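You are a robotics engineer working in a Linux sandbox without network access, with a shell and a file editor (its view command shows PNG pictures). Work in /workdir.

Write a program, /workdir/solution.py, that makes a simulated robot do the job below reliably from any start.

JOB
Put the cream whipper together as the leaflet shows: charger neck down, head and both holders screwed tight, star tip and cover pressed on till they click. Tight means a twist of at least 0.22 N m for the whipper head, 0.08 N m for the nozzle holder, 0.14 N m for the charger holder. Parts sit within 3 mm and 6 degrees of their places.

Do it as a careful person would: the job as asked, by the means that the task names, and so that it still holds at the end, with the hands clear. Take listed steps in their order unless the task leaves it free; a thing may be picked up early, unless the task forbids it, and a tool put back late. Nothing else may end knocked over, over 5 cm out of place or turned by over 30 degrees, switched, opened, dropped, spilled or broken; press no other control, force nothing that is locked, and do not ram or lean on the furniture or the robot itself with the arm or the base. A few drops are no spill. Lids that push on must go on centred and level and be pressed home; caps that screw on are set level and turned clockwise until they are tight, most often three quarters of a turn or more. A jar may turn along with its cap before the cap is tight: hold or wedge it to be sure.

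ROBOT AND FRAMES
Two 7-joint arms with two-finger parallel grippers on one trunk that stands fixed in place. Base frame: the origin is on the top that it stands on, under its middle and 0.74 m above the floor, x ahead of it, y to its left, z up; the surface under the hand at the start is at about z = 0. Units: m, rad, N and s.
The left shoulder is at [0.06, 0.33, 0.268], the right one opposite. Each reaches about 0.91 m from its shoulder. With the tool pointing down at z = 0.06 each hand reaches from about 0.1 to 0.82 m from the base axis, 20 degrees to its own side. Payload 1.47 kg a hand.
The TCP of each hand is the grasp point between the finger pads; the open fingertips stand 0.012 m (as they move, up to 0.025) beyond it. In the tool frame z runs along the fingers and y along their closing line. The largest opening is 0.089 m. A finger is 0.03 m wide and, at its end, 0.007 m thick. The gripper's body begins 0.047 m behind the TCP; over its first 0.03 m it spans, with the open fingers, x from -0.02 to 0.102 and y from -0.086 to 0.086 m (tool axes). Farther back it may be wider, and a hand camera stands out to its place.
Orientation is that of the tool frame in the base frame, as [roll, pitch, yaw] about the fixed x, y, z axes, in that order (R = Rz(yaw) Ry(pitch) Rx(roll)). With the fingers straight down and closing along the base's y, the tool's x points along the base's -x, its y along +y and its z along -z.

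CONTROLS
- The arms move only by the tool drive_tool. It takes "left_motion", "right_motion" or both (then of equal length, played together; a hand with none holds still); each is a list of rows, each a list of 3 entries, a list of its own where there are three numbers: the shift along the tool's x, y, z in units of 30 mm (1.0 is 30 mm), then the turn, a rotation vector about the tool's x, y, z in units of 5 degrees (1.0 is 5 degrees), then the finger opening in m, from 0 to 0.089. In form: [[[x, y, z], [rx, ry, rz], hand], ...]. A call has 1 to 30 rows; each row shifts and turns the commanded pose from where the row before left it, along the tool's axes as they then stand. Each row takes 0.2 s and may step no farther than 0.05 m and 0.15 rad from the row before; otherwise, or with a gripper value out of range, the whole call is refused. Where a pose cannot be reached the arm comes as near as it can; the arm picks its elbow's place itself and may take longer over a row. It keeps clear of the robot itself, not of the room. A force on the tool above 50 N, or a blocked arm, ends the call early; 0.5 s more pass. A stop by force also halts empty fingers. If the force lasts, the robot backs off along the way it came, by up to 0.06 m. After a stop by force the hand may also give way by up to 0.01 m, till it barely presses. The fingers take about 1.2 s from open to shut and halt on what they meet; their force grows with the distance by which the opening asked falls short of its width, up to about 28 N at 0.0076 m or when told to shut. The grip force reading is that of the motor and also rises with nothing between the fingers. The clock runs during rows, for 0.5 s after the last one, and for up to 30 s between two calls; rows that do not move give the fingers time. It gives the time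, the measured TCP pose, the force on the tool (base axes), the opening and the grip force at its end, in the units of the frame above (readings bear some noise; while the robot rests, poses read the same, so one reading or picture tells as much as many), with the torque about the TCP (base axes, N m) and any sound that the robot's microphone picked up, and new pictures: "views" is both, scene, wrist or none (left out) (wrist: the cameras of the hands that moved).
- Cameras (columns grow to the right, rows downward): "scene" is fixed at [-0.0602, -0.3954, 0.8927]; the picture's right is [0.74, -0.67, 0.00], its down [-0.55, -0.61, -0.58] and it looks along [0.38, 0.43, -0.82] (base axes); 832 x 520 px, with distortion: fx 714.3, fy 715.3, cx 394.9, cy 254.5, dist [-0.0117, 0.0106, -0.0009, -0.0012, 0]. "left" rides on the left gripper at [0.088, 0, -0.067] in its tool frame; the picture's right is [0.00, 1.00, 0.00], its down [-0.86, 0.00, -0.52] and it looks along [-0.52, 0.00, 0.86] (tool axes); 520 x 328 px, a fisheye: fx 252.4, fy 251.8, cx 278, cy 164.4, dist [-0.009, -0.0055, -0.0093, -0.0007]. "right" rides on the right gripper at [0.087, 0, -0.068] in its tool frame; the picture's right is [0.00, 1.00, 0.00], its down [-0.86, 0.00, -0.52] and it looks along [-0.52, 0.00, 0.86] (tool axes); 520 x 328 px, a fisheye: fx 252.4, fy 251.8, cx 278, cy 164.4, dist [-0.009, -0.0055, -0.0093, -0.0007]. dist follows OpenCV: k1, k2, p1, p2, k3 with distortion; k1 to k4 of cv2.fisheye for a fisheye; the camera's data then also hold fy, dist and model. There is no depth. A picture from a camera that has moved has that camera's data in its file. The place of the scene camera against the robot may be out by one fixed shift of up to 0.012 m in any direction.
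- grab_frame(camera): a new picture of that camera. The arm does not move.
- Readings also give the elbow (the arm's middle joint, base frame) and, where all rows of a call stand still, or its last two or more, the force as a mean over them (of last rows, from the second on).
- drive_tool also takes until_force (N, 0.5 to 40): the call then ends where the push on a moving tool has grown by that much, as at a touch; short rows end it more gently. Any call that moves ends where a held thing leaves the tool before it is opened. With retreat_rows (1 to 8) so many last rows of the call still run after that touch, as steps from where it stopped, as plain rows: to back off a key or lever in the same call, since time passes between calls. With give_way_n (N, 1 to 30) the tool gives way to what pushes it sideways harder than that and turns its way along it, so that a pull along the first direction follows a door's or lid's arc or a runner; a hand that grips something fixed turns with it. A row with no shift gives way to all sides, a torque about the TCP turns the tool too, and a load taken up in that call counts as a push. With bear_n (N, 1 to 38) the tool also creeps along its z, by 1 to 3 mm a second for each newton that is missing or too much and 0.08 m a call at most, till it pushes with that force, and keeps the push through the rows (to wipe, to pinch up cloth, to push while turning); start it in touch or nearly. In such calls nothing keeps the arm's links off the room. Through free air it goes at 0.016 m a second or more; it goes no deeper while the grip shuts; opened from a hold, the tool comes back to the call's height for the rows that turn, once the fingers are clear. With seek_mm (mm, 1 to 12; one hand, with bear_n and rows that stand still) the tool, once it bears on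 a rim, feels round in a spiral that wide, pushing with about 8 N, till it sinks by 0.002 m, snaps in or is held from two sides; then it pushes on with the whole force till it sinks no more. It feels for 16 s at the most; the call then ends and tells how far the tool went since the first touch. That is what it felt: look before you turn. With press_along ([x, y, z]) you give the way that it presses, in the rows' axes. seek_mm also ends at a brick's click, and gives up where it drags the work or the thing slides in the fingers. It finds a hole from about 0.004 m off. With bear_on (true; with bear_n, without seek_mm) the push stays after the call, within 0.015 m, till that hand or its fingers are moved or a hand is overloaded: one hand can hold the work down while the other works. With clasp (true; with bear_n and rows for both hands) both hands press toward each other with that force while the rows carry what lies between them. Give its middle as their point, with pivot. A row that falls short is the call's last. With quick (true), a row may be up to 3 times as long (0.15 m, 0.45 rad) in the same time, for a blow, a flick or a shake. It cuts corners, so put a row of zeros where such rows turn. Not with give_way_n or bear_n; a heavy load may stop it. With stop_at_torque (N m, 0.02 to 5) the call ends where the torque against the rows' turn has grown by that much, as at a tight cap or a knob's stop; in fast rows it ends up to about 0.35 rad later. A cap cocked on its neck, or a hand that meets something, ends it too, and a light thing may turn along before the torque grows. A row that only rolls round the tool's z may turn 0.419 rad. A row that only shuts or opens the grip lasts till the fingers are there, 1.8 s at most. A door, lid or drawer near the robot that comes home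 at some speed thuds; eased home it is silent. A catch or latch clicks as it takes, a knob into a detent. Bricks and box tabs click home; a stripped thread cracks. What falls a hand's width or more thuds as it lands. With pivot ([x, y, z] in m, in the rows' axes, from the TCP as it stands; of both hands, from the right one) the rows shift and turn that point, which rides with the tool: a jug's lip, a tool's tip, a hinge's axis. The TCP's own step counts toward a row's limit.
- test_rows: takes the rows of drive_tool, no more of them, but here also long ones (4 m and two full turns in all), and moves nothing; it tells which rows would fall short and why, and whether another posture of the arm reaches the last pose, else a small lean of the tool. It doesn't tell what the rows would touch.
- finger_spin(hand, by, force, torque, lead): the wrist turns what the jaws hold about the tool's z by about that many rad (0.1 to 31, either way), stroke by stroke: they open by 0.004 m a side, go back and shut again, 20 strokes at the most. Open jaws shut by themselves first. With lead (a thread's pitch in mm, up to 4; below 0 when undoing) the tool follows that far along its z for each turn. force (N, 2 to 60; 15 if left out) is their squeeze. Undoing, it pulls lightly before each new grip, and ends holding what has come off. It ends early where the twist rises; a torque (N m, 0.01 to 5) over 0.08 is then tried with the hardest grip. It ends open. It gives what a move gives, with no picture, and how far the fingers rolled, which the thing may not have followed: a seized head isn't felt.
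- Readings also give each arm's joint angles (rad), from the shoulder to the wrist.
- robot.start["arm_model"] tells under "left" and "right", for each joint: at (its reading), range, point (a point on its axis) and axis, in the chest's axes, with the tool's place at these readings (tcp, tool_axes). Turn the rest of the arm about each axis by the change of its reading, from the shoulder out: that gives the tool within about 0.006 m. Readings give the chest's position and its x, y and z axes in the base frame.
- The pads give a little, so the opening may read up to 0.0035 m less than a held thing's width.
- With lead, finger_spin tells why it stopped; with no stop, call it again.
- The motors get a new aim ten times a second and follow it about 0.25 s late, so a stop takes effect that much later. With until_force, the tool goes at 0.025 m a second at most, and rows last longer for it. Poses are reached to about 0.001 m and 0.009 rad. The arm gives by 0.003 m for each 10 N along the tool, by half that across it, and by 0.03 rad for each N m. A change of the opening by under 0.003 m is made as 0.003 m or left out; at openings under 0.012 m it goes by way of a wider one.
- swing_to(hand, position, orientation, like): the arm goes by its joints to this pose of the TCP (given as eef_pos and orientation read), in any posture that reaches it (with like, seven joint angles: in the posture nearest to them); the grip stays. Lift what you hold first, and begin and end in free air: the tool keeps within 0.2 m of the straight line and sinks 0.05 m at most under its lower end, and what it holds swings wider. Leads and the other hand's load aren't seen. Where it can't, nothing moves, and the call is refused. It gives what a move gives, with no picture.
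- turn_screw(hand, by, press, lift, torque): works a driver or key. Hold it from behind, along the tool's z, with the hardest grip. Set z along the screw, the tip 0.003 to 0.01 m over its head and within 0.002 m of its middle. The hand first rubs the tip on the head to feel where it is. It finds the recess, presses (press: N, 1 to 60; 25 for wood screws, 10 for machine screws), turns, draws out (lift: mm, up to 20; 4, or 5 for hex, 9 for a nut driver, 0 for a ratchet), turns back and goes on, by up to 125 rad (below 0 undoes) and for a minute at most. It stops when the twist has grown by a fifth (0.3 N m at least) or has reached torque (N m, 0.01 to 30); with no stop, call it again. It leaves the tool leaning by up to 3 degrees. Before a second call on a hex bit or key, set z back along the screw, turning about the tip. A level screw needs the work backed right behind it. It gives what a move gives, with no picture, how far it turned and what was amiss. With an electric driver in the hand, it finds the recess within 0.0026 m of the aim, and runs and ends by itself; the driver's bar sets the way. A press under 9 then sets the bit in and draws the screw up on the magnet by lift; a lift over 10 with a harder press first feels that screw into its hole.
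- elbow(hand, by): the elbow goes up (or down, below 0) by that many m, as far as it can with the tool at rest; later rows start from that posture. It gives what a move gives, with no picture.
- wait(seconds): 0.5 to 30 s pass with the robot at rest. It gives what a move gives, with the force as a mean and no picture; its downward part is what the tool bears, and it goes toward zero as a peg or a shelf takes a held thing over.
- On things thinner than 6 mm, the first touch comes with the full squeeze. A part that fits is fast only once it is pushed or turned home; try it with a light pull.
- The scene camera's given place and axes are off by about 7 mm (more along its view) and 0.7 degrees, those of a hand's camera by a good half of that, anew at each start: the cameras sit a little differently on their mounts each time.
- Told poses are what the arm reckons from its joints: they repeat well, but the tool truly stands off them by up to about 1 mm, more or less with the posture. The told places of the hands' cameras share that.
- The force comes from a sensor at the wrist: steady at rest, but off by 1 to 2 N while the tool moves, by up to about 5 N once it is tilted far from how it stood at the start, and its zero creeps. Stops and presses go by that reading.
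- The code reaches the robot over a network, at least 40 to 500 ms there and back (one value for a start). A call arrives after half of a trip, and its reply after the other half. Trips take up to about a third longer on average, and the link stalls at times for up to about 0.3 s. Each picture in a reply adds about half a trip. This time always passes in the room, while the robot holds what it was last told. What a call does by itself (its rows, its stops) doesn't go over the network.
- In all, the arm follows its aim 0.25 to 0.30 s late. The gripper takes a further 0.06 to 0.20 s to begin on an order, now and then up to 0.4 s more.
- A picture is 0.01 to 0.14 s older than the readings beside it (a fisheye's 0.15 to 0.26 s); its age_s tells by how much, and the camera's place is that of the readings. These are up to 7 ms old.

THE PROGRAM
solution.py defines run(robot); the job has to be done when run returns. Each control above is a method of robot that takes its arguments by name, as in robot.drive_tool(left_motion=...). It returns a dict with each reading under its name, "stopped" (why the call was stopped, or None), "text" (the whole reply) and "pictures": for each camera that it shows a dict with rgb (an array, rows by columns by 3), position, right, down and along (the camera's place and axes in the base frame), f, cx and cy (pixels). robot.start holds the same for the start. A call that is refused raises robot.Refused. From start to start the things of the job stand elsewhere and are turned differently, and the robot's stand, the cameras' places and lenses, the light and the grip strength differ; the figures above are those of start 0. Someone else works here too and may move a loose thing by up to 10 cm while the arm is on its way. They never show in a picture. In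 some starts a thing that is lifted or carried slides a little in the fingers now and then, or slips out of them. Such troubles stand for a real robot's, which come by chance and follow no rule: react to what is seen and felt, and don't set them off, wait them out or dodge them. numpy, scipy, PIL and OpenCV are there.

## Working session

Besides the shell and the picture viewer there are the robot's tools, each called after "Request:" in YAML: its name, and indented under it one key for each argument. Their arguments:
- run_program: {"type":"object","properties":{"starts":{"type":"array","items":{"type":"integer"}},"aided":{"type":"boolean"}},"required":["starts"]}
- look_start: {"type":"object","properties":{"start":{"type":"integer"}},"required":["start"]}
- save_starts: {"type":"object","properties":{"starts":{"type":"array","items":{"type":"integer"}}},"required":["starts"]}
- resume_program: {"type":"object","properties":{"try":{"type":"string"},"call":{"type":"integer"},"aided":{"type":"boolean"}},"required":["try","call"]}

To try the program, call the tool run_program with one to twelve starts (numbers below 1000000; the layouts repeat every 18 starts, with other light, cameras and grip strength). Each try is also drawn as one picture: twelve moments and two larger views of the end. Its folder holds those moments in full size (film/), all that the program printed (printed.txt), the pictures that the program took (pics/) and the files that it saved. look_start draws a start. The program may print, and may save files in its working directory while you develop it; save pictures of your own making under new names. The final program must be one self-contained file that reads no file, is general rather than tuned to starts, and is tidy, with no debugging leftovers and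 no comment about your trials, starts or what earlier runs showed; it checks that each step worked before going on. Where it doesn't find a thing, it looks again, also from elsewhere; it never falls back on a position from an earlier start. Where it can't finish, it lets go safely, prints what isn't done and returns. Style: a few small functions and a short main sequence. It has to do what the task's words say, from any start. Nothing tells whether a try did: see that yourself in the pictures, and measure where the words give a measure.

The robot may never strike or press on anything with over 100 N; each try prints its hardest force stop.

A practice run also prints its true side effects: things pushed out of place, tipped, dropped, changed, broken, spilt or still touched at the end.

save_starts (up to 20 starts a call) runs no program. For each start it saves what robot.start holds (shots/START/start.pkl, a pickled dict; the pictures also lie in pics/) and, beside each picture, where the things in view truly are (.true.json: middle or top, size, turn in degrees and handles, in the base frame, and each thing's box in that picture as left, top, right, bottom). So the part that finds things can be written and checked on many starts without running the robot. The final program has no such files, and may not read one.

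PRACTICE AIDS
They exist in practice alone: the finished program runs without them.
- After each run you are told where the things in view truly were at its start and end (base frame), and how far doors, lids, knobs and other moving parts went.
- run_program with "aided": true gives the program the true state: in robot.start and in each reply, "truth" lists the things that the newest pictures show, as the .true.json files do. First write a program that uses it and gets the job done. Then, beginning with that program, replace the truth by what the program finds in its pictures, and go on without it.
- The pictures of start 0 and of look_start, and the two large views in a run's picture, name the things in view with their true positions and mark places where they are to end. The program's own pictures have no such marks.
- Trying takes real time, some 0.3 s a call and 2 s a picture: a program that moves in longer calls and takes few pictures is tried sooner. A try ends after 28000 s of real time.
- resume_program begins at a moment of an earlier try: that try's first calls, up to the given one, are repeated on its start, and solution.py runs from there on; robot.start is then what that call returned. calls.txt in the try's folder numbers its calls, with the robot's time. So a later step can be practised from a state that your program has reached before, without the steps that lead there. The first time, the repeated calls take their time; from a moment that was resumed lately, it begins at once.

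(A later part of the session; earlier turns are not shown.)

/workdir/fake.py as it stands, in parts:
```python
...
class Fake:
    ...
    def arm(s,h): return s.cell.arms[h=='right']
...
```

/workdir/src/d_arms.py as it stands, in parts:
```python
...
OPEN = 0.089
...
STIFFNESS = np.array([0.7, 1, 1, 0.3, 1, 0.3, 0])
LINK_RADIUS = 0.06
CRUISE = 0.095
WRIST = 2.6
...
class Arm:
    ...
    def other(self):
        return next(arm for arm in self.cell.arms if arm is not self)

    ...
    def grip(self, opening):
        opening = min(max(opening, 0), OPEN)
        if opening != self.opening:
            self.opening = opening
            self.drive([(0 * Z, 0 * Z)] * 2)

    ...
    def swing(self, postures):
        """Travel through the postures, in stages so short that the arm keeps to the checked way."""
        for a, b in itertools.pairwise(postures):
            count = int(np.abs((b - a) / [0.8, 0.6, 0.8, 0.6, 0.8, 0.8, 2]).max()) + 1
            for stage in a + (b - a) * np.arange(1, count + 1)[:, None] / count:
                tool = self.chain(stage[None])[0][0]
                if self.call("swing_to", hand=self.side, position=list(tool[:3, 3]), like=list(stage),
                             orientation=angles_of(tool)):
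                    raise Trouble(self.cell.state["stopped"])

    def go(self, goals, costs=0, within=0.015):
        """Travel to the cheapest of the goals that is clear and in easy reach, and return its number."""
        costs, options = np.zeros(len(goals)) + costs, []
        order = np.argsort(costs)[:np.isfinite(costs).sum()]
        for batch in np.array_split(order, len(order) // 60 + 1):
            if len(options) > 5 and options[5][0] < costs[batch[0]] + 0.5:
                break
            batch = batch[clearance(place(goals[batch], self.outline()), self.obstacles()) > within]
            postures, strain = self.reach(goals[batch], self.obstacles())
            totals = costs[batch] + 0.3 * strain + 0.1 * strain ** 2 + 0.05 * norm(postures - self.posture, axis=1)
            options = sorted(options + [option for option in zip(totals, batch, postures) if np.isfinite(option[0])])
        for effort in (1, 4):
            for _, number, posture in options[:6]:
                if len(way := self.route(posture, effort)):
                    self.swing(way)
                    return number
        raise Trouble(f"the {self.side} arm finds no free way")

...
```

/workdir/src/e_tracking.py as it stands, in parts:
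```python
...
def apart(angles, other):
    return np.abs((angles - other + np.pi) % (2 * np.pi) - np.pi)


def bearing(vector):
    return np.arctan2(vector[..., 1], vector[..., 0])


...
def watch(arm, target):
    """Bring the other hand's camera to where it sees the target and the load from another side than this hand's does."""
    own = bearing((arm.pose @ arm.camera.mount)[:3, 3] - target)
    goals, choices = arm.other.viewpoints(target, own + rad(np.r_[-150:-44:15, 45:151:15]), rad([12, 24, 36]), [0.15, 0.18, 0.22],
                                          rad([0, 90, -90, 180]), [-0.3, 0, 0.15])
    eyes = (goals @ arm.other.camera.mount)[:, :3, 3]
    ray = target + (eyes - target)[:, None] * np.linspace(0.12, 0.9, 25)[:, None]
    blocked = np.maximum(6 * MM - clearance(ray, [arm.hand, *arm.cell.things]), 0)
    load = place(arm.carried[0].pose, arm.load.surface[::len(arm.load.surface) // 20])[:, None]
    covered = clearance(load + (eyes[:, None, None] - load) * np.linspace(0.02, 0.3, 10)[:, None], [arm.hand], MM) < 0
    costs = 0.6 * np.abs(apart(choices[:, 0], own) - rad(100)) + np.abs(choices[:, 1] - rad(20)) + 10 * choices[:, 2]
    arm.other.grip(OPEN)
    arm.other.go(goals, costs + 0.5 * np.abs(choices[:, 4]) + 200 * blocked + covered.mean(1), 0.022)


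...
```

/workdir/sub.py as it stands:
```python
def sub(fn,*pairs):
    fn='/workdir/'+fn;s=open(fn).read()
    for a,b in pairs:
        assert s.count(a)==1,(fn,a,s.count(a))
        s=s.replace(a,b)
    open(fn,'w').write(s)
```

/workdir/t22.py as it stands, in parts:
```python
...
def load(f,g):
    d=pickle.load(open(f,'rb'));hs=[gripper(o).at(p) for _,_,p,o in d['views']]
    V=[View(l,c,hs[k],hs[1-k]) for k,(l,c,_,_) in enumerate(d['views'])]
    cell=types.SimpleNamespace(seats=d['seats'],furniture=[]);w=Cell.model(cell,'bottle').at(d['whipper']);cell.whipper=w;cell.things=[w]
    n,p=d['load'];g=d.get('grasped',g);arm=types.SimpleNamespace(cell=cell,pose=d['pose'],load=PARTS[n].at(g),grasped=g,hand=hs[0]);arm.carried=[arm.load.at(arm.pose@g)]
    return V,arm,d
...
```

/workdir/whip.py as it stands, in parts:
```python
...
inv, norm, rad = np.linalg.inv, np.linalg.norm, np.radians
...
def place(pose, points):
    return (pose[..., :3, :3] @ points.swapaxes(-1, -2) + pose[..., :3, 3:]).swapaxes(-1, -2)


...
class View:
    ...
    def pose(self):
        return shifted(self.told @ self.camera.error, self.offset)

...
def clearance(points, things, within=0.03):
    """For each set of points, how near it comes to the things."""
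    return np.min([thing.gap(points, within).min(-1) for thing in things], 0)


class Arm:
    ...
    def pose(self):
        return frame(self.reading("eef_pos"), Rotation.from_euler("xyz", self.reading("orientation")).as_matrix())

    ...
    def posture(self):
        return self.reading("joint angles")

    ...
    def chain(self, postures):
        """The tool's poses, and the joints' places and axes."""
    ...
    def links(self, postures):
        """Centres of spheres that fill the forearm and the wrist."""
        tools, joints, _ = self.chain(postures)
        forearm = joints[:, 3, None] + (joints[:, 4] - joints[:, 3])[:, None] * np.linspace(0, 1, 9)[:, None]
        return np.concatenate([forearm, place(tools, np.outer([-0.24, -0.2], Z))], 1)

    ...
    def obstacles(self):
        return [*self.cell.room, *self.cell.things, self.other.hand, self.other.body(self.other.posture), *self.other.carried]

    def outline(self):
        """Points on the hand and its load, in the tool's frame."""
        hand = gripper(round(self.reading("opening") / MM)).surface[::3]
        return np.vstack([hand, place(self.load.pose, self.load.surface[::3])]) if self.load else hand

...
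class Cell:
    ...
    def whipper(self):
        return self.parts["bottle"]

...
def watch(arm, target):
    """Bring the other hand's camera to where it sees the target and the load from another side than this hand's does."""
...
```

```bash
cd /workdir; V=1 NP=1 python plan_test.py 11 | tail -1 | sed 's/route/\nroute/g' | cut -c1-200 | head -14; cat > /tmp/d.py <<'EOF'
import sys,pickle;sys.path.insert(0,'/workdir')
from whip import *
np.set_printoptions(precision=2,suppress=True,linewidth=200)
c=pickle.load(open('/tmp/cell11.pkl','rb'));L,R=c.arms
print(c.whipper.pose[:3,3],L.pose[:3,3],L.posture,(L.pose@L.camera.mount)[:3,3],L.links(L.posture[None])[0][[0,8,10]])
EOF
python /tmp/d.py
```

```text
[ 0.33 -0.1   0.  ] [ 0.33 -0.1   0.19] [ 0.86  0.16  0.16  1.96 -0.03  1.02 -0.02] [ 0.37 -0.17  0.26] [[ 0.12  0.25  0.55]
 [ 0.29 -0.03  0.44]
 [ 0.33 -0.1   0.39]]
```

```bash
cd /workdir; cat >> /tmp/d.py <<'EOF'
import types,time
c.robot=None
o=Arm.route
def route(a,g,e):
    t=time.time();r=o(a,g,e);T=a.chain(g[None])[0][0];eye=(T@a.camera.mount)[:3,3]
    print(e,g,'eye',eye-c.whipper.pose[:3,3],'tcp',T[:3,3],'handgap',clearance(place(T,a.outline()),a.obstacles()),'link',clearance(a.links(g[None]),a.obstacles(),0.1),len(r),f'{time.time()-t:.0f}s');return r
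Arm.route=route;Arm.swing=lambda *a:None;Arm.grip=lambda *a:None
print(R.posture,R.pose[:3,3])
watch(L,c.whipper.pose[:3,3]+0.139*Z)
EOF
python /tmp/d.py 2>&1 | cut -c1-200
```

```text
[ 0.33 -0.1   0.  ] [ 0.33 -0.1   0.19] [ 0.86  0.16  0.16  1.96 -0.03  1.02 -0.02] [ 0.37 -0.17  0.26] [[ 0.12  0.25  0.55]
 [ 0.29 -0.03  0.44]
 [ 0.33 -0.1   0.39]]
[-0.18 -0.88 -0.4   2.32 -0.3   1.66 -2.04] [ 0.22 -0.52  0.35]
1 [ 1.22  0.43  0.14  1.97 -0.81  1.74 -2.25] eye [-0.12  0.07  0.2 ] tcp [ 0.31 -0.03  0.16] handgap 0.023952920212582884 link [0.07] 0 1s
1 [ 1.22  0.27  0.23  2.21 -0.94  1.62 -2.26] eye [-0.13  0.03  0.2 ] tcp [ 0.3  -0.03  0.16] handgap 0.023952920212582787 link [0.08] 0 0s
1 [ 1.31  0.57  0.1   1.91 -0.87  1.86 -2.11] eye [-0.13  0.07  0.17] tcp [ 0.31 -0.03  0.15] handgap 0.025936827431044182 link [0.09] 0 2s
1 [ 0.96 -0.25  0.39  2.53 -0.73  1.23 -0.9 ] eye [-0.15  0.09  0.18] tcp [ 0.27 -0.07  0.19] handgap 0.024102646865191604 link [0.09] 0 0s
1 [ 1.28  0.62  0.11  1.82 -0.68  1.99  1.28] eye [-0.    0.15  0.17] tcp [ 0.28 -0.05  0.15] handgap 0.024862375476823254 link [0.08] 0 2s
1 [ 1.25  0.32  0.23  2.12 -0.82  1.76 -2.26] eye [-0.16  0.04  0.21] tcp [ 0.27 -0.04  0.17] handgap 0.026477162757026686 link [0.08] 0 0s
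4 [ 1.22  0.43  0.14  1.97 -0.81  1.74 -2.25] eye [-0.12  0.07  0.2 ] tcp [ 0.31 -0.03  0.16] handgap 0.023952920212582884 link [0.07] 0 8s
4 [ 1.22  0.27  0.23  2.21 -0.94  1.62 -2.26] eye [-0.13  0.03  0.2 ] tcp [ 0.3  -0.03  0.16] handgap 0.023952920212582787 link [0.08] 0 3s
4 [ 1.31  0.57  0.1   1.91 -0.87  1.86 -2.11] eye [-0.13  0.07  0.17] tcp [ 0.31 -0.03  0.15] handgap 0.025936827431044182 link [0.09] 0 13s
4 [ 0.96 -0.25  0.39  2.53 -0.73  1.23 -0.9 ] eye [-0.15  0.09  0.18] tcp [ 0.27 -0.07  0.19] handgap 0.024102646865191604 link [0.09] 0 3s
4 [ 1.28  0.62  0.11  1.82 -0.68  1.99  1.28] eye [-0.    0.15  0.17] tcp [ 0.28 -0.05  0.15] handgap 0.024862375476823254 link [0.08] 0 18s
4 [ 1.25  0.32  0.23  2.12 -0.82  1.76 -2.26] eye [-0.16  0.04  0.21] tcp [ 0.27 -0.04  0.17] handgap 0.026477162757026686 link [0.08] 0 3s
Traceback (most recent call last):
  File "/tmp/d.py", line 14, in <module>
    watch(L,c.whipper.pose[:3,3]+0.139*Z)
    ~~~~~^^^^^^^^^^^^^^^^^^^^^^^^^^^^^^^^
  File "/workdir/whip.py", line 1080, in watch
    arm.other.go(goals, costs + 0.5 * np.abs(choices[:, 4]) + 200 * blocked + covered.mean(1), 0.022)
    ~~~~~~~~~~~~^^^^^^^^^^^^^^^^^^^^^^^^^^^^^^^^^^^^^^^^^^^^^^^^^^^^^^^^^^^^^^^^^^^^^^^^^^^^^^^^^^^^^
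  File "/workdir/whip.py", line 885, in go
    raise Trouble(f"the {self.side} arm finds no free way")
whip.Trouble: the right arm finds no free way
```

```bash
cd /workdir; cat > /tmp/e7.py <<'EOF'
import sys; sys.path.insert(0,'/workdir')
from sub import sub
sub('src/d_arms.py',("""            options = sorted(options + [option for option in zip(totals, batch, postures) if np.isfinite(option[0])])
""","""            found, options = sorted([*options, *zip(totals, batch, postures)]), []
            for option in found:
                if np.isfinite(option[0]) and all(norm((option[2] - other[2]) * STRIDE) > 0.8 for other in options):
                    options.append(option)
"""),
("count = int(np.abs((b - a) / [0.8, 0.6, 0.8, 0.6, 0.8, 0.8, 2]).max()) + 1","count = int(np.abs((b - a) * STRIDE).max()) + 1"),
("LINK_RADIUS = 0.06\n","STRIDE = 1 / np.array([0.8, 0.6, 0.8, 0.6, 0.8, 0.8, 2])\nLINK_RADIUS = 0.06\n"))
sub('src/e_tracking.py',("""    arm.other.grip(OPEN)
    arm.other.go(goals, costs + 0.5 * np.abs(choices[:, 4]) + 200 * blocked + covered.mean(1), 0.022)
""","""    costs += 0.5 * np.abs(choices[:, 4]) + 0.3 * apart(choices[:, 0], bearing(arm.other.points[0] - target))
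    arm.other.grip(OPEN)
    arm.other.go(goals, costs + 200 * blocked + covered.mean(1), 0.022)
"""))
EOF
python /tmp/e7.py; ./build.sh; python /tmp/d.py 2>&1 | cut -c1-200 | tail -4; (timeout 570 python plan_test.py 11 1 2 3 4 5 6 7 8 10 12 > /tmp/pt.txt 2>&1; grep -E "==|Trouble|HIT|short|<|Error" /tmp/pt.txt | cut -c1-260)
```

```text
[-0.18 -0.88 -0.4   2.32 -0.3   1.66 -2.04] [ 0.22 -0.52  0.35]
1 [ 1.22  0.43  0.14  1.97 -0.81  1.74 -2.25] eye [-0.12  0.07  0.2 ] tcp [ 0.31 -0.03  0.16] handgap 0.023952920212582884 link [0.07] 0 1s
1 [ 0.96 -0.25  0.39  2.53 -0.73  1.23 -0.9 ] eye [-0.15  0.09  0.18] tcp [ 0.27 -0.07  0.19] handgap 0.024102646865191604 link [0.09] 0 0s
1 [ 0.04  0.04 -0.37  2.73  1.18  1.54  2.03] eye [-0.09 -0.15  0.18] tcp [ 0.32 -0.18  0.15] handgap 0.02946087535047842 link [0.1] 2 0s
== 11 cpu 66 calls 659 t 1224
   charger holder: (r lean75 z41 w30+16 0s) <run:1720>fit_part:1689>screw_tight:1651>bottle_held:1570>park:989>park:911>go:889> [hold right az-55 [2.3 2.3]] st298 st297 st297 st297 1044s cpu21 route1 right 2s n0 park route4 right 14s n0 park handgap30
== 1 cpu 35 calls 666 t 1239
== 2 cpu 44 calls 687 t 1274
   nozzle holder: (r lean75 z15 w22+16 0s) <run:1720>fit_part:1689>screw_tight:1651>bottle_held:1570>park:989>park:911>go:889> [hold left az55 [2.2 inf]] st298 st298 st298 st298 816s cpu10 route1 right 1s n0 park route4 right 5s n0 park handgap30
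== 3 cpu 44 calls 701 t 1305
== 4 cpu 137 calls 735 t 1369
   measuring tube: (r lean45 z50 w29+16 5s) <run:1720>fit_part:1688>put_on:1497>fetch:1325>pick:1225>reach_for:1215>go:889>Trouble with the measuring tube: the right arm finds no free way.
   gasket: (none 0s) (r lean0 z-9 w43+16 0s) (l lean30 z9 w7+16 0s) 418s cpu10 short right 1mm [ 1.3  1.3  0.   0.4 -0.   1.4  2.6] rise short right 3mm [ 1.3  1.2  0.   0.5 -0.   1.4  2.6] rise
== 5 cpu 52 calls 716 t 1328
== 6 cpu 67 calls 695 t 1291
   cover: (l lean90 z17 w20+16 0s) <run:1720>fit_part:1689>press_home:1544>park:989>park:911>go:889> 1287s cpu35 route1 left 3s n0 park route4 left 25s n0 parkThe whipper is put together.
== 7 cpu 46 calls 676 t 1260
   nozzle holder: (r lean90 z17 w22+16 0s) <run:1720>fit_part:1689>screw_tight:1651>bottle_held:1570>park:989>park:911>go:889> [hold left az80 [2.7 inf]] st298 st297 st297 st297 792s cpu8 route1 right 0s n0 park route4 right 3s n0 park handgap30
== 8 cpu 46 calls 688 t 1279
== 10 cpu 43 calls 706 t 1312
   nozzle holder: (r lean75 z15 w22+16 0s) <run:1720>fit_part:1689>screw_tight:1651>bottle_held:1570>park:989>park:911>go:889> [hold left az55 [2.2 3.1]] st297 st295 st295 st295 828s cpu8 route1 right 1s n0 park route4 right 4s n0 park handgap30
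== 12 cpu 53 calls 687 t 1275
```

```bash
cd /workdir; grep -A4 "== 4" /tmp/pt.txt | cut -c1-900
```

```text
== 4 cpu 137 calls 735 t 1369
   sleeve: (r lean0 z33 w7+16 1s) 170s cpu4
   measuring tube: (r lean45 z50 w29+16 5s) <run:1720>fit_part:1688>put_on:1497>fetch:1325>pick:1225>reach_for:1215>go:889>Trouble with the measuring tube: the right arm finds no free way.
 (r lean45 z50 w29+16 5s) 276s cpu96 route1 right 3s n0 reach_for route4 right 27s n0 reach_for route4 right 26s n4 reach_for route1 right 2s n0 put_on route4 right 14s n6 put_on
   gasket: (none 0s) (r lean0 z-9 w43+16 0s) (l lean30 z9 w7+16 0s) 418s cpu10 short right 1mm [ 1.3  1.3  0.   0.4 -0.   1.4  2.6] rise short right 3mm [ 1.3  1.2  0.   0.5 -0.   1.4  2.6] rise
```

Request:
run_program:
  starts: [2,3,4,5,6,7,9,10,11,14]
  aided: true

```text
start 2: the program ran to its end; ended at 1494 s after 975 calls; force stops 0; side effects: none; picture: runs/047_start2/film.png
truly, at the start (base frame, m): whipper bottle middle [0.335, 0.017, 0.059], turned -76.0 degrees; grip sleeve middle [0.311, 0.251, 0.032], turned 163.0 degrees; measuring tube middle [0.184, 0.082, 0.019], turned 127.0 degrees; gasket middle [0.407, 0.236, 0.022], turned 96.0 degrees; valve piston middle [0.292, -0.27, 0.028], turned -35.0 degrees; cream charger middle [0.345, -0.213, 0.042], turned -139.0 degrees; whipper head middle [0.396, 0.129, 0.038], turned -128.0 degrees; nozzle holder middle [0.474, -0.146, 0.021], turned -140.0 degrees; charger holder middle [0.395, -0.283, 0.024], turned 131.0 degrees; star tip middle [0.428, -0.203, 0.017], turned 163.0 degrees; tip cover middle [0.294, -0.169, 0.019], turned 96.0 degrees; drying board middle [0.357, 0.181, 0.012], turned -84.0 degrees; leaflet middle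 [0.63, -0.02, 0.133], turned -90.0 degrees; drying board middle [0.355, -0.215, 0.019], turned -103.0 degrees
truly, at the end (base frame, m): whipper bottle middle [0.34, 0.012, 0.059], turned -76.0 degrees; grip sleeve middle [0.34, 0.012, 0.034], turned 179.0 degrees; whipper head middle [0.333, 0.004, 0.135], turned 142.0 degrees; nozzle holder middle [0.353, 0.001, 0.173], turned 151.0 degrees; charger holder middle [0.328, 0.021, 0.182], turned -37.0 degrees; star tip middle [0.353, 0.001, 0.202], turned -127.0 degrees; tip cover middle [0.353, 0.001, 0.211], turned -37.0 degrees

start 3: the program ran to its end; ended at 1598 s after 985 calls; force stops 0; side effects: none; picture: runs/047_start3/film.png
truly, at the start (base frame, m): whipper bottle middle [0.225, -0.106, 0.059], turned -76.0 degrees; grip sleeve middle [0.163, 0.103, 0.032], turned -2.0 degrees; measuring tube middle [0.237, 0.288, 0.019], turned -9.0 degrees; gasket middle [0.32, 0.18, 0.022], turned 90.0 degrees; valve piston middle [0.232, -0.356, 0.028], turned -177.0 degrees; cream charger middle [0.388, -0.264, 0.042], turned 178.0 degrees; whipper head middle [0.292, 0.023, 0.037], turned 8.0 degrees; nozzle holder middle [0.363, -0.359, 0.021], turned 122.0 degrees; charger holder middle [0.311, -0.316, 0.024], turned -122.0 degrees; star tip middle [0.258, -0.281, 0.017], turned 51.0 degrees; tip cover middle [0.361, -0.181, 0.019], turned 124.0 degrees; leaflet middle [0.529, -0.073, 0.133], turned -91.0 degrees; drying board middle [0.27, -0.27, 0.019], turned -92.0 degrees; drying board middle [0.265, 0.13, 0.012], turned -90.0 degrees
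truly, at the end (base frame, m): whipper bottle middle [0.224, -0.103, 0.059], turned -78.0 degrees; grip sleeve middle [0.225, -0.103, 0.034], turned 121.0 degrees; whipper head middle [0.225, -0.114, 0.135], turned -178.0 degrees; nozzle holder middle [0.242, -0.103, 0.173], turned -37.0 degrees; charger holder middle [0.21, -0.104, 0.182], turned 17.0 degrees; star tip middle [0.242, -0.103, 0.202], turned -48.0 degrees; tip cover middle [0.242, -0.103, 0.211], turned 46.0 degrees; drying board middle [0.27, -0.27, 0.019], turned -92.0 degrees

start 4: the program ran to its end; ended at 644 s after 289 calls; force stops 0; side effects: none; picture: runs/047_start4/film.png
truly, at the start (base frame, m): whipper bottle middle [0.213, 0.053, 0.059], turned -79.0 degrees; grip sleeve middle [0.222, 0.181, 0.032], turned 75.0 degrees; measuring tube middle [0.078, 0.223, 0.019], turned -84.0 degrees; gasket middle [0.32, 0.28, 0.022], turned 90.0 degrees; valve piston middle [0.405, -0.065, 0.019], turned 164.0 degrees; cream charger middle [0.249, -0.217, 0.042], turned -22.0 degrees; whipper head middle [0.318, 0.11, 0.033], turned -168.0 degrees; nozzle holder middle [0.352, -0.229, 0.021], turned -170.0 degrees; charger holder middle [0.323, -0.132, 0.024], turned 63.0 degrees; star tip middle [0.236, -0.12, 0.017], turned -24.0 degrees; tip cover middle [0.131, -0.108, 0.019], turned -95.0 degrees; drying board middle [0.265, 0.23, 0.012], turned -90.0 degrees; leaflet middle [0.525, -0.003, 0.133], turned -90.0 degrees; drying board middle [0.262, -0.135, 0.019], turned -90.0 degrees
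truly, at the end (base frame, m): whipper bottle middle [0.213, 0.053, 0.059], turned -79.0 degrees; grip sleeve middle [0.213, 0.053, 0.034], turned 85.0 degrees; measuring tube middle [0.078, 0.223, 0.019], turned -84.0 degrees; gasket middle [0.32, 0.28, 0.022], turned 90.0 degrees; valve piston middle [0.405, -0.065, 0.019], turned 164.0 degrees; cream charger middle [0.249, -0.217, 0.042], turned -22.0 degrees; whipper head middle [0.318, 0.11, 0.033], turned -168.0 degrees; nozzle holder middle [0.352, -0.229, 0.021], turned -170.0 degrees; charger holder middle [0.323, -0.132, 0.024], turned 63.0 degrees; star tip middle [0.236, -0.12, 0.017], turned -24.0 degrees; tip cover middle [0.131, -0.108, 0.019], turned -95.0 degrees

start 5: the program ran to its end; ended at 1853 s after 1182 calls; force stops 0; side effects: none; picture: runs/047_start5/film.png
truly, at the start (base frame, m): whipper bottle middle [0.266, -0.05, 0.059], turned -65.0 degrees; grip sleeve middle [0.168, 0.101, 0.028], turned 5.0 degrees; measuring tube middle [0.501, 0.26, 0.019], turned -67.0 degrees; gasket middle [0.37, 0.23, 0.022], turned 90.0 degrees; valve piston middle [0.457, -0.178, 0.019], turned 95.0 degrees; cream charger middle [0.411, -0.198, 0.042], turned -22.0 degrees; whipper head middle [0.271, 0.238, 0.038], turned 177.0 degrees; nozzle holder middle [0.195, -0.293, 0.021], turned -23.0 degrees; charger holder middle [0.264, -0.278, 0.024], turned -113.0 degrees; star tip middle [0.228, -0.159, 0.017], turned -147.0 degrees; tip cover middle [0.177, -0.221, 0.019], turned 49.0 degrees; drying board middle [0.297, -0.221, 0.019], turned -89.0 degrees; leaflet middle [0.58, -0.02, 0.133], turned -90.0 degrees; drying board middle [0.315, 0.18, 0.012], turned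 -90.0 degrees
truly, at the end (base frame, m): whipper bottle middle [0.263, -0.051, 0.059], turned -69.0 degrees; grip sleeve middle [0.262, -0.052, 0.034], turned 43.0 degrees; whipper head middle [0.262, -0.062, 0.135], turned 175.0 degrees; nozzle holder middle [0.28, -0.053, 0.173], turned 27.0 degrees; charger holder middle [0.248, -0.05, 0.182], turned 19.0 degrees; star tip middle [0.28, -0.053, 0.202], turned -50.0 degrees; tip cover middle [0.28, -0.053, 0.211], turned 4.0 degrees

start 6: the program ran to its end; ended at 2114 s after 1229 calls; force stops 0; side effects: none; picture: runs/047_start6/film.png
truly, at the start (base frame, m): whipper bottle middle [0.322, 0.07, 0.059], turned -91.0 degrees; grip sleeve middle [0.292, 0.208, 0.032], turned -88.0 degrees; measuring tube middle [0.342, 0.344, 0.034], turned 76.0 degrees; gasket middle [0.416, 0.334, 0.022], turned 91.0 degrees; valve piston middle [0.489, -0.036, 0.028], turned 22.0 degrees; cream charger middle [0.337, -0.044, 0.042], turned 1.0 degrees; whipper head middle [0.391, 0.23, 0.038], turned 22.0 degrees; nozzle holder middle [0.473, -0.102, 0.021], turned -2.0 degrees; charger holder middle [0.433, -0.213, 0.024], turned 153.0 degrees; star tip middle [0.3, -0.12, 0.017], turned -11.0 degrees; tip cover middle [0.318, -0.214, 0.019], turned 119.0 degrees; drying board middle [0.365, -0.12, 0.019], turned -90.0 degrees; drying board middle [0.362, 0.282, 0.012], turned -89.0 degrees; leaflet middle [0.627, 0.059, 0.133], turned -91.0 degrees
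truly, at the end (base frame, m): whipper bottle middle [0.33, 0.06, 0.059], turned -92.0 degrees; grip sleeve middle [0.331, 0.06, 0.034], turned -98.0 degrees; whipper head middle [0.324, 0.052, 0.135], turned 141.0 degrees; nozzle holder middle [0.344, 0.049, 0.173], turned -65.0 degrees; charger holder middle [0.319, 0.069, 0.182], turned -25.0 degrees; star tip middle [0.344, 0.049, 0.202], turned -82.0 degrees; tip cover middle [0.344, 0.049, 0.211], turned -57.0 degrees; drying board middle [0.362, 0.282, 0.012], turned -89.0 degrees

start 7: the program ran to its end; ended at 1999 s after 1222 calls; force stops 1, the hardest at 50 N; side effects: none; picture: runs/047_start7/film.png
truly, at the start (base frame, m): whipper bottle middle [0.33, 0.006, 0.059], turned -104.0 degrees; grip sleeve middle [0.246, 0.154, 0.03], turned 93.0 degrees; measuring tube middle [0.251, 0.297, 0.034], turned 58.0 degrees; gasket middle [0.436, 0.28, 0.022], turned 90.0 degrees; valve piston middle [0.319, -0.249, 0.028], turned 71.0 degrees; cream charger middle [0.387, -0.165, 0.042], turned -147.0 degrees; whipper head middle [0.356, 0.255, 0.038], turned 21.0 degrees; nozzle holder middle [0.318, -0.302, 0.011], turned 33.0 degrees; charger holder middle [0.344, -0.093, 0.024], turned -51.0 degrees; star tip middle [0.398, -0.049, 0.008], turned -97.0 degrees; tip cover middle [0.257, -0.154, 0.019], turned 39.0 degrees; drying board middle [0.381, 0.23, 0.012], turned -90.0 degrees; drying board middle [0.372, -0.17, 0.019], turned -90.0 degrees; leaflet middle [0.63, 0.03, 0.133], turned -90.0 degrees
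truly, at the end (base frame, m): whipper bottle middle [0.326, 0.016, 0.059], turned -109.0 degrees; grip sleeve middle [0.326, 0.016, 0.034], turned 45.0 degrees; whipper head middle [0.336, 0.02, 0.135], turned -70.0 degrees; nozzle holder middle [0.32, 0.032, 0.173], turned -175.0 degrees; charger holder middle [0.331, 0.002, 0.182], turned -28.0 degrees; star tip middle [0.321, 0.033, 0.202], turned 36.0 degrees; tip cover middle [0.321, 0.033, 0.211], turned 59.0 degrees

start 9: the program ran to its end; ended at 1790 s after 1145 calls; force stops 0; side effects: none; picture: runs/047_start9/film.png
truly, at the start (base frame, m): whipper bottle middle [0.21, 0.058, 0.059], turned -86.0 degrees; grip sleeve middle [0.115, 0.195, 0.028], turned -114.0 degrees; measuring tube middle [0.281, 0.435, 0.019], turned -1.0 degrees; gasket middle [0.32, 0.33, 0.022], turned 90.0 degrees; valve piston middle [0.207, -0.226, 0.028], turned 20.0 degrees; cream charger middle [0.372, -0.038, 0.042], turned 76.0 degrees; whipper head middle [0.359, 0.221, 0.038], turned -70.0 degrees; nozzle holder middle [0.464, -0.162, 0.011], turned -165.0 degrees; charger holder middle [0.155, -0.124, 0.024], turned -154.0 degrees; star tip middle [0.203, -0.109, 0.017], turned -18.0 degrees; tip cover middle [0.128, -0.187, 0.019], turned -32.0 degrees; leaflet middle [0.53, 0.086, 0.133], turned -90.0 degrees; drying board middle [0.265, 0.28, 0.012], turned -90.0 degrees; drying board middle [0.258, -0.126, 0.019], turned -87.0 degrees
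truly, at the end (base frame, m): whipper bottle middle [0.211, 0.061, 0.059], turned -85.0 degrees; grip sleeve middle [0.212, 0.061, 0.034], turned -119.0 degrees; whipper head middle [0.209, 0.05, 0.135], turned 171.0 degrees; nozzle holder middle [0.228, 0.058, 0.173], turned -101.0 degrees; charger holder middle [0.197, 0.063, 0.182], turned -19.0 degrees; star tip middle [0.228, 0.058, 0.202], turned -56.0 degrees; tip cover middle [0.2, -0.201, 0.019], turned -78.0 degrees; drying board middle [0.265, 0.28, 0.012], turned -90.0 degrees

start 10: the program ran to its end; ended at 1641 s after 1088 calls; force stops 0; side effects: none; picture: runs/047_start10/film.png
truly, at the start (base frame, m): whipper bottle middle [0.323, -0.015, 0.059], turned -78.0 degrees; grip sleeve middle [0.226, 0.088, 0.028], turned -59.0 degrees; measuring tube middle [0.357, 0.328, 0.019], turned 167.0 degrees; gasket middle [0.42, 0.23, 0.022], turned 90.0 degrees; valve piston middle [0.351, -0.194, 0.028], turned -98.0 degrees; cream charger middle [0.407, -0.204, 0.042], turned 134.0 degrees; whipper head middle [0.25, 0.22, 0.038], turned -108.0 degrees; nozzle holder middle [0.492, -0.176, 0.021], turned 171.0 degrees; charger holder middle [0.38, -0.31, 0.024], turned -30.0 degrees; star tip middle [0.404, -0.247, 0.017], turned -78.0 degrees; tip cover middle [0.534, -0.287, 0.01], turned 57.0 degrees; drying board middle [0.365, 0.18, 0.012], turned -90.0 degrees; drying board middle [0.364, -0.215, 0.019], turned -86.0 degrees; leaflet middle [0.627, -0.027, 0.133], turned -89.0 degrees
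truly, at the end (base frame, m): whipper bottle middle [0.318, -0.01, 0.059], turned -79.0 degrees; grip sleeve middle [0.318, -0.01, 0.034], turned -58.0 degrees; whipper head middle [0.327, -0.006, 0.135], turned -68.0 degrees; nozzle holder middle [0.311, 0.006, 0.173], turned -52.0 degrees; charger holder middle [0.323, -0.023, 0.182], turned -24.0 degrees; star tip middle [0.311, 0.006, 0.202], turned -8.0 degrees; tip cover middle [0.312, 0.007, 0.211], turned 175.0 degrees

start 11: the program ran to its end; ended at 1912 s after 1096 calls; force stops 0; side effects: none; picture: runs/047_start11/film.png
truly, at the start (base frame, m): whipper bottle middle [0.329, -0.098, 0.059], turned -96.0 degrees; grip sleeve middle [0.336, 0.048, 0.032], turned -63.0 degrees; measuring tube middle [0.326, 0.151, 0.034], turned 85.0 degrees; gasket middle [0.42, 0.18, 0.022], turned 90.0 degrees; valve piston middle [0.342, -0.241, 0.028], turned -11.0 degrees; cream charger middle [0.442, -0.142, 0.009], turned 178.0 degrees; whipper head middle [0.514, 0.223, 0.033], turned -134.0 degrees; nozzle holder middle [0.465, -0.337, 0.02], turned 144.0 degrees; charger holder middle [0.356, -0.28, 0.024], turned 3.0 degrees; star tip middle [0.307, -0.256, 0.017], turned 83.0 degrees; tip cover middle [0.341, -0.331, 0.019], turned -174.0 degrees; drying board middle [0.365, 0.13, 0.012], turned -90.0 degrees; drying board middle [0.339, -0.27, 0.019], turned -93.0 degrees; leaflet middle [0.62, -0.087, 0.133], turned -89.0 degrees
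truly, at the end (base frame, m): whipper bottle middle [0.325, -0.098, 0.059], turned -100.0 degrees; grip sleeve middle [0.325, -0.098, 0.034], turned -112.0 degrees; whipper head middle [0.321, -0.107, 0.135], turned 154.0 degrees; nozzle holder middle [0.341, -0.106, 0.173], turned -49.0 degrees; charger holder middle [0.312, -0.091, 0.182], turned 105.0 degrees; star tip middle [0.341, -0.106, 0.202], turned -25.0 degrees; tip cover middle [0.341, -0.106, 0.211], turned -56.0 degrees; drying board middle [0.339, -0.27, 0.019], turned -93.0 degrees

start 14: the program ran to its end; ended at 2089 s after 1243 calls; force stops 0; side effects: none; picture: runs/047_start14/film.png
truly, at the start (base frame, m): whipper bottle middle [0.332, -0.131, 0.059], turned -103.0 degrees; grip sleeve middle [0.249, 0.029, 0.032], turned -155.0 degrees; measuring tube middle [0.268, 0.17, 0.034], turned -143.0 degrees; gasket middle [0.418, 0.136, 0.022], turned 89.0 degrees; valve piston middle [0.44, -0.235, 0.028], turned 125.0 degrees; cream charger middle [0.389, -0.208, 0.033], turned 3.0 degrees; whipper head middle [0.463, 0.055, 0.038], turned 4.0 degrees; nozzle holder middle [0.27, -0.304, 0.021], turned -117.0 degrees; charger holder middle [0.466, -0.308, 0.024], turned 28.0 degrees; star tip middle [0.543, -0.348, 0.008], turned 178.0 degrees; tip cover middle [0.506, -0.197, 0.015], turned 64.0 degrees; drying board middle [0.363, 0.087, 0.012], turned -91.0 degrees; leaflet middle [0.632, -0.108, 0.133], turned -90.0 degrees; drying board middle [0.365, -0.32, 0.019], turned -90.0 degrees
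truly, at the end (base frame, m): whipper bottle middle [0.341, -0.108, 0.059], turned -106.0 degrees; grip sleeve middle [0.342, -0.107, 0.034], turned -145.0 degrees; measuring tube middle [0.27, 0.173, 0.034], turned -167.0 degrees; whipper head middle [0.351, -0.109, 0.133], turned -97.0 degrees; nozzle holder middle [0.343, -0.09, 0.171], turned 41.0 degrees; charger holder middle [0.339, -0.122, 0.18], turned -50.0 degrees; star tip middle [0.343, -0.09, 0.2], turned 118.0 degrees; tip cover middle [0.343, -0.09, 0.209], turned -65.0 degrees; drying board middle [0.365, -0.32, 0.019], turned -90.0 degrees
```

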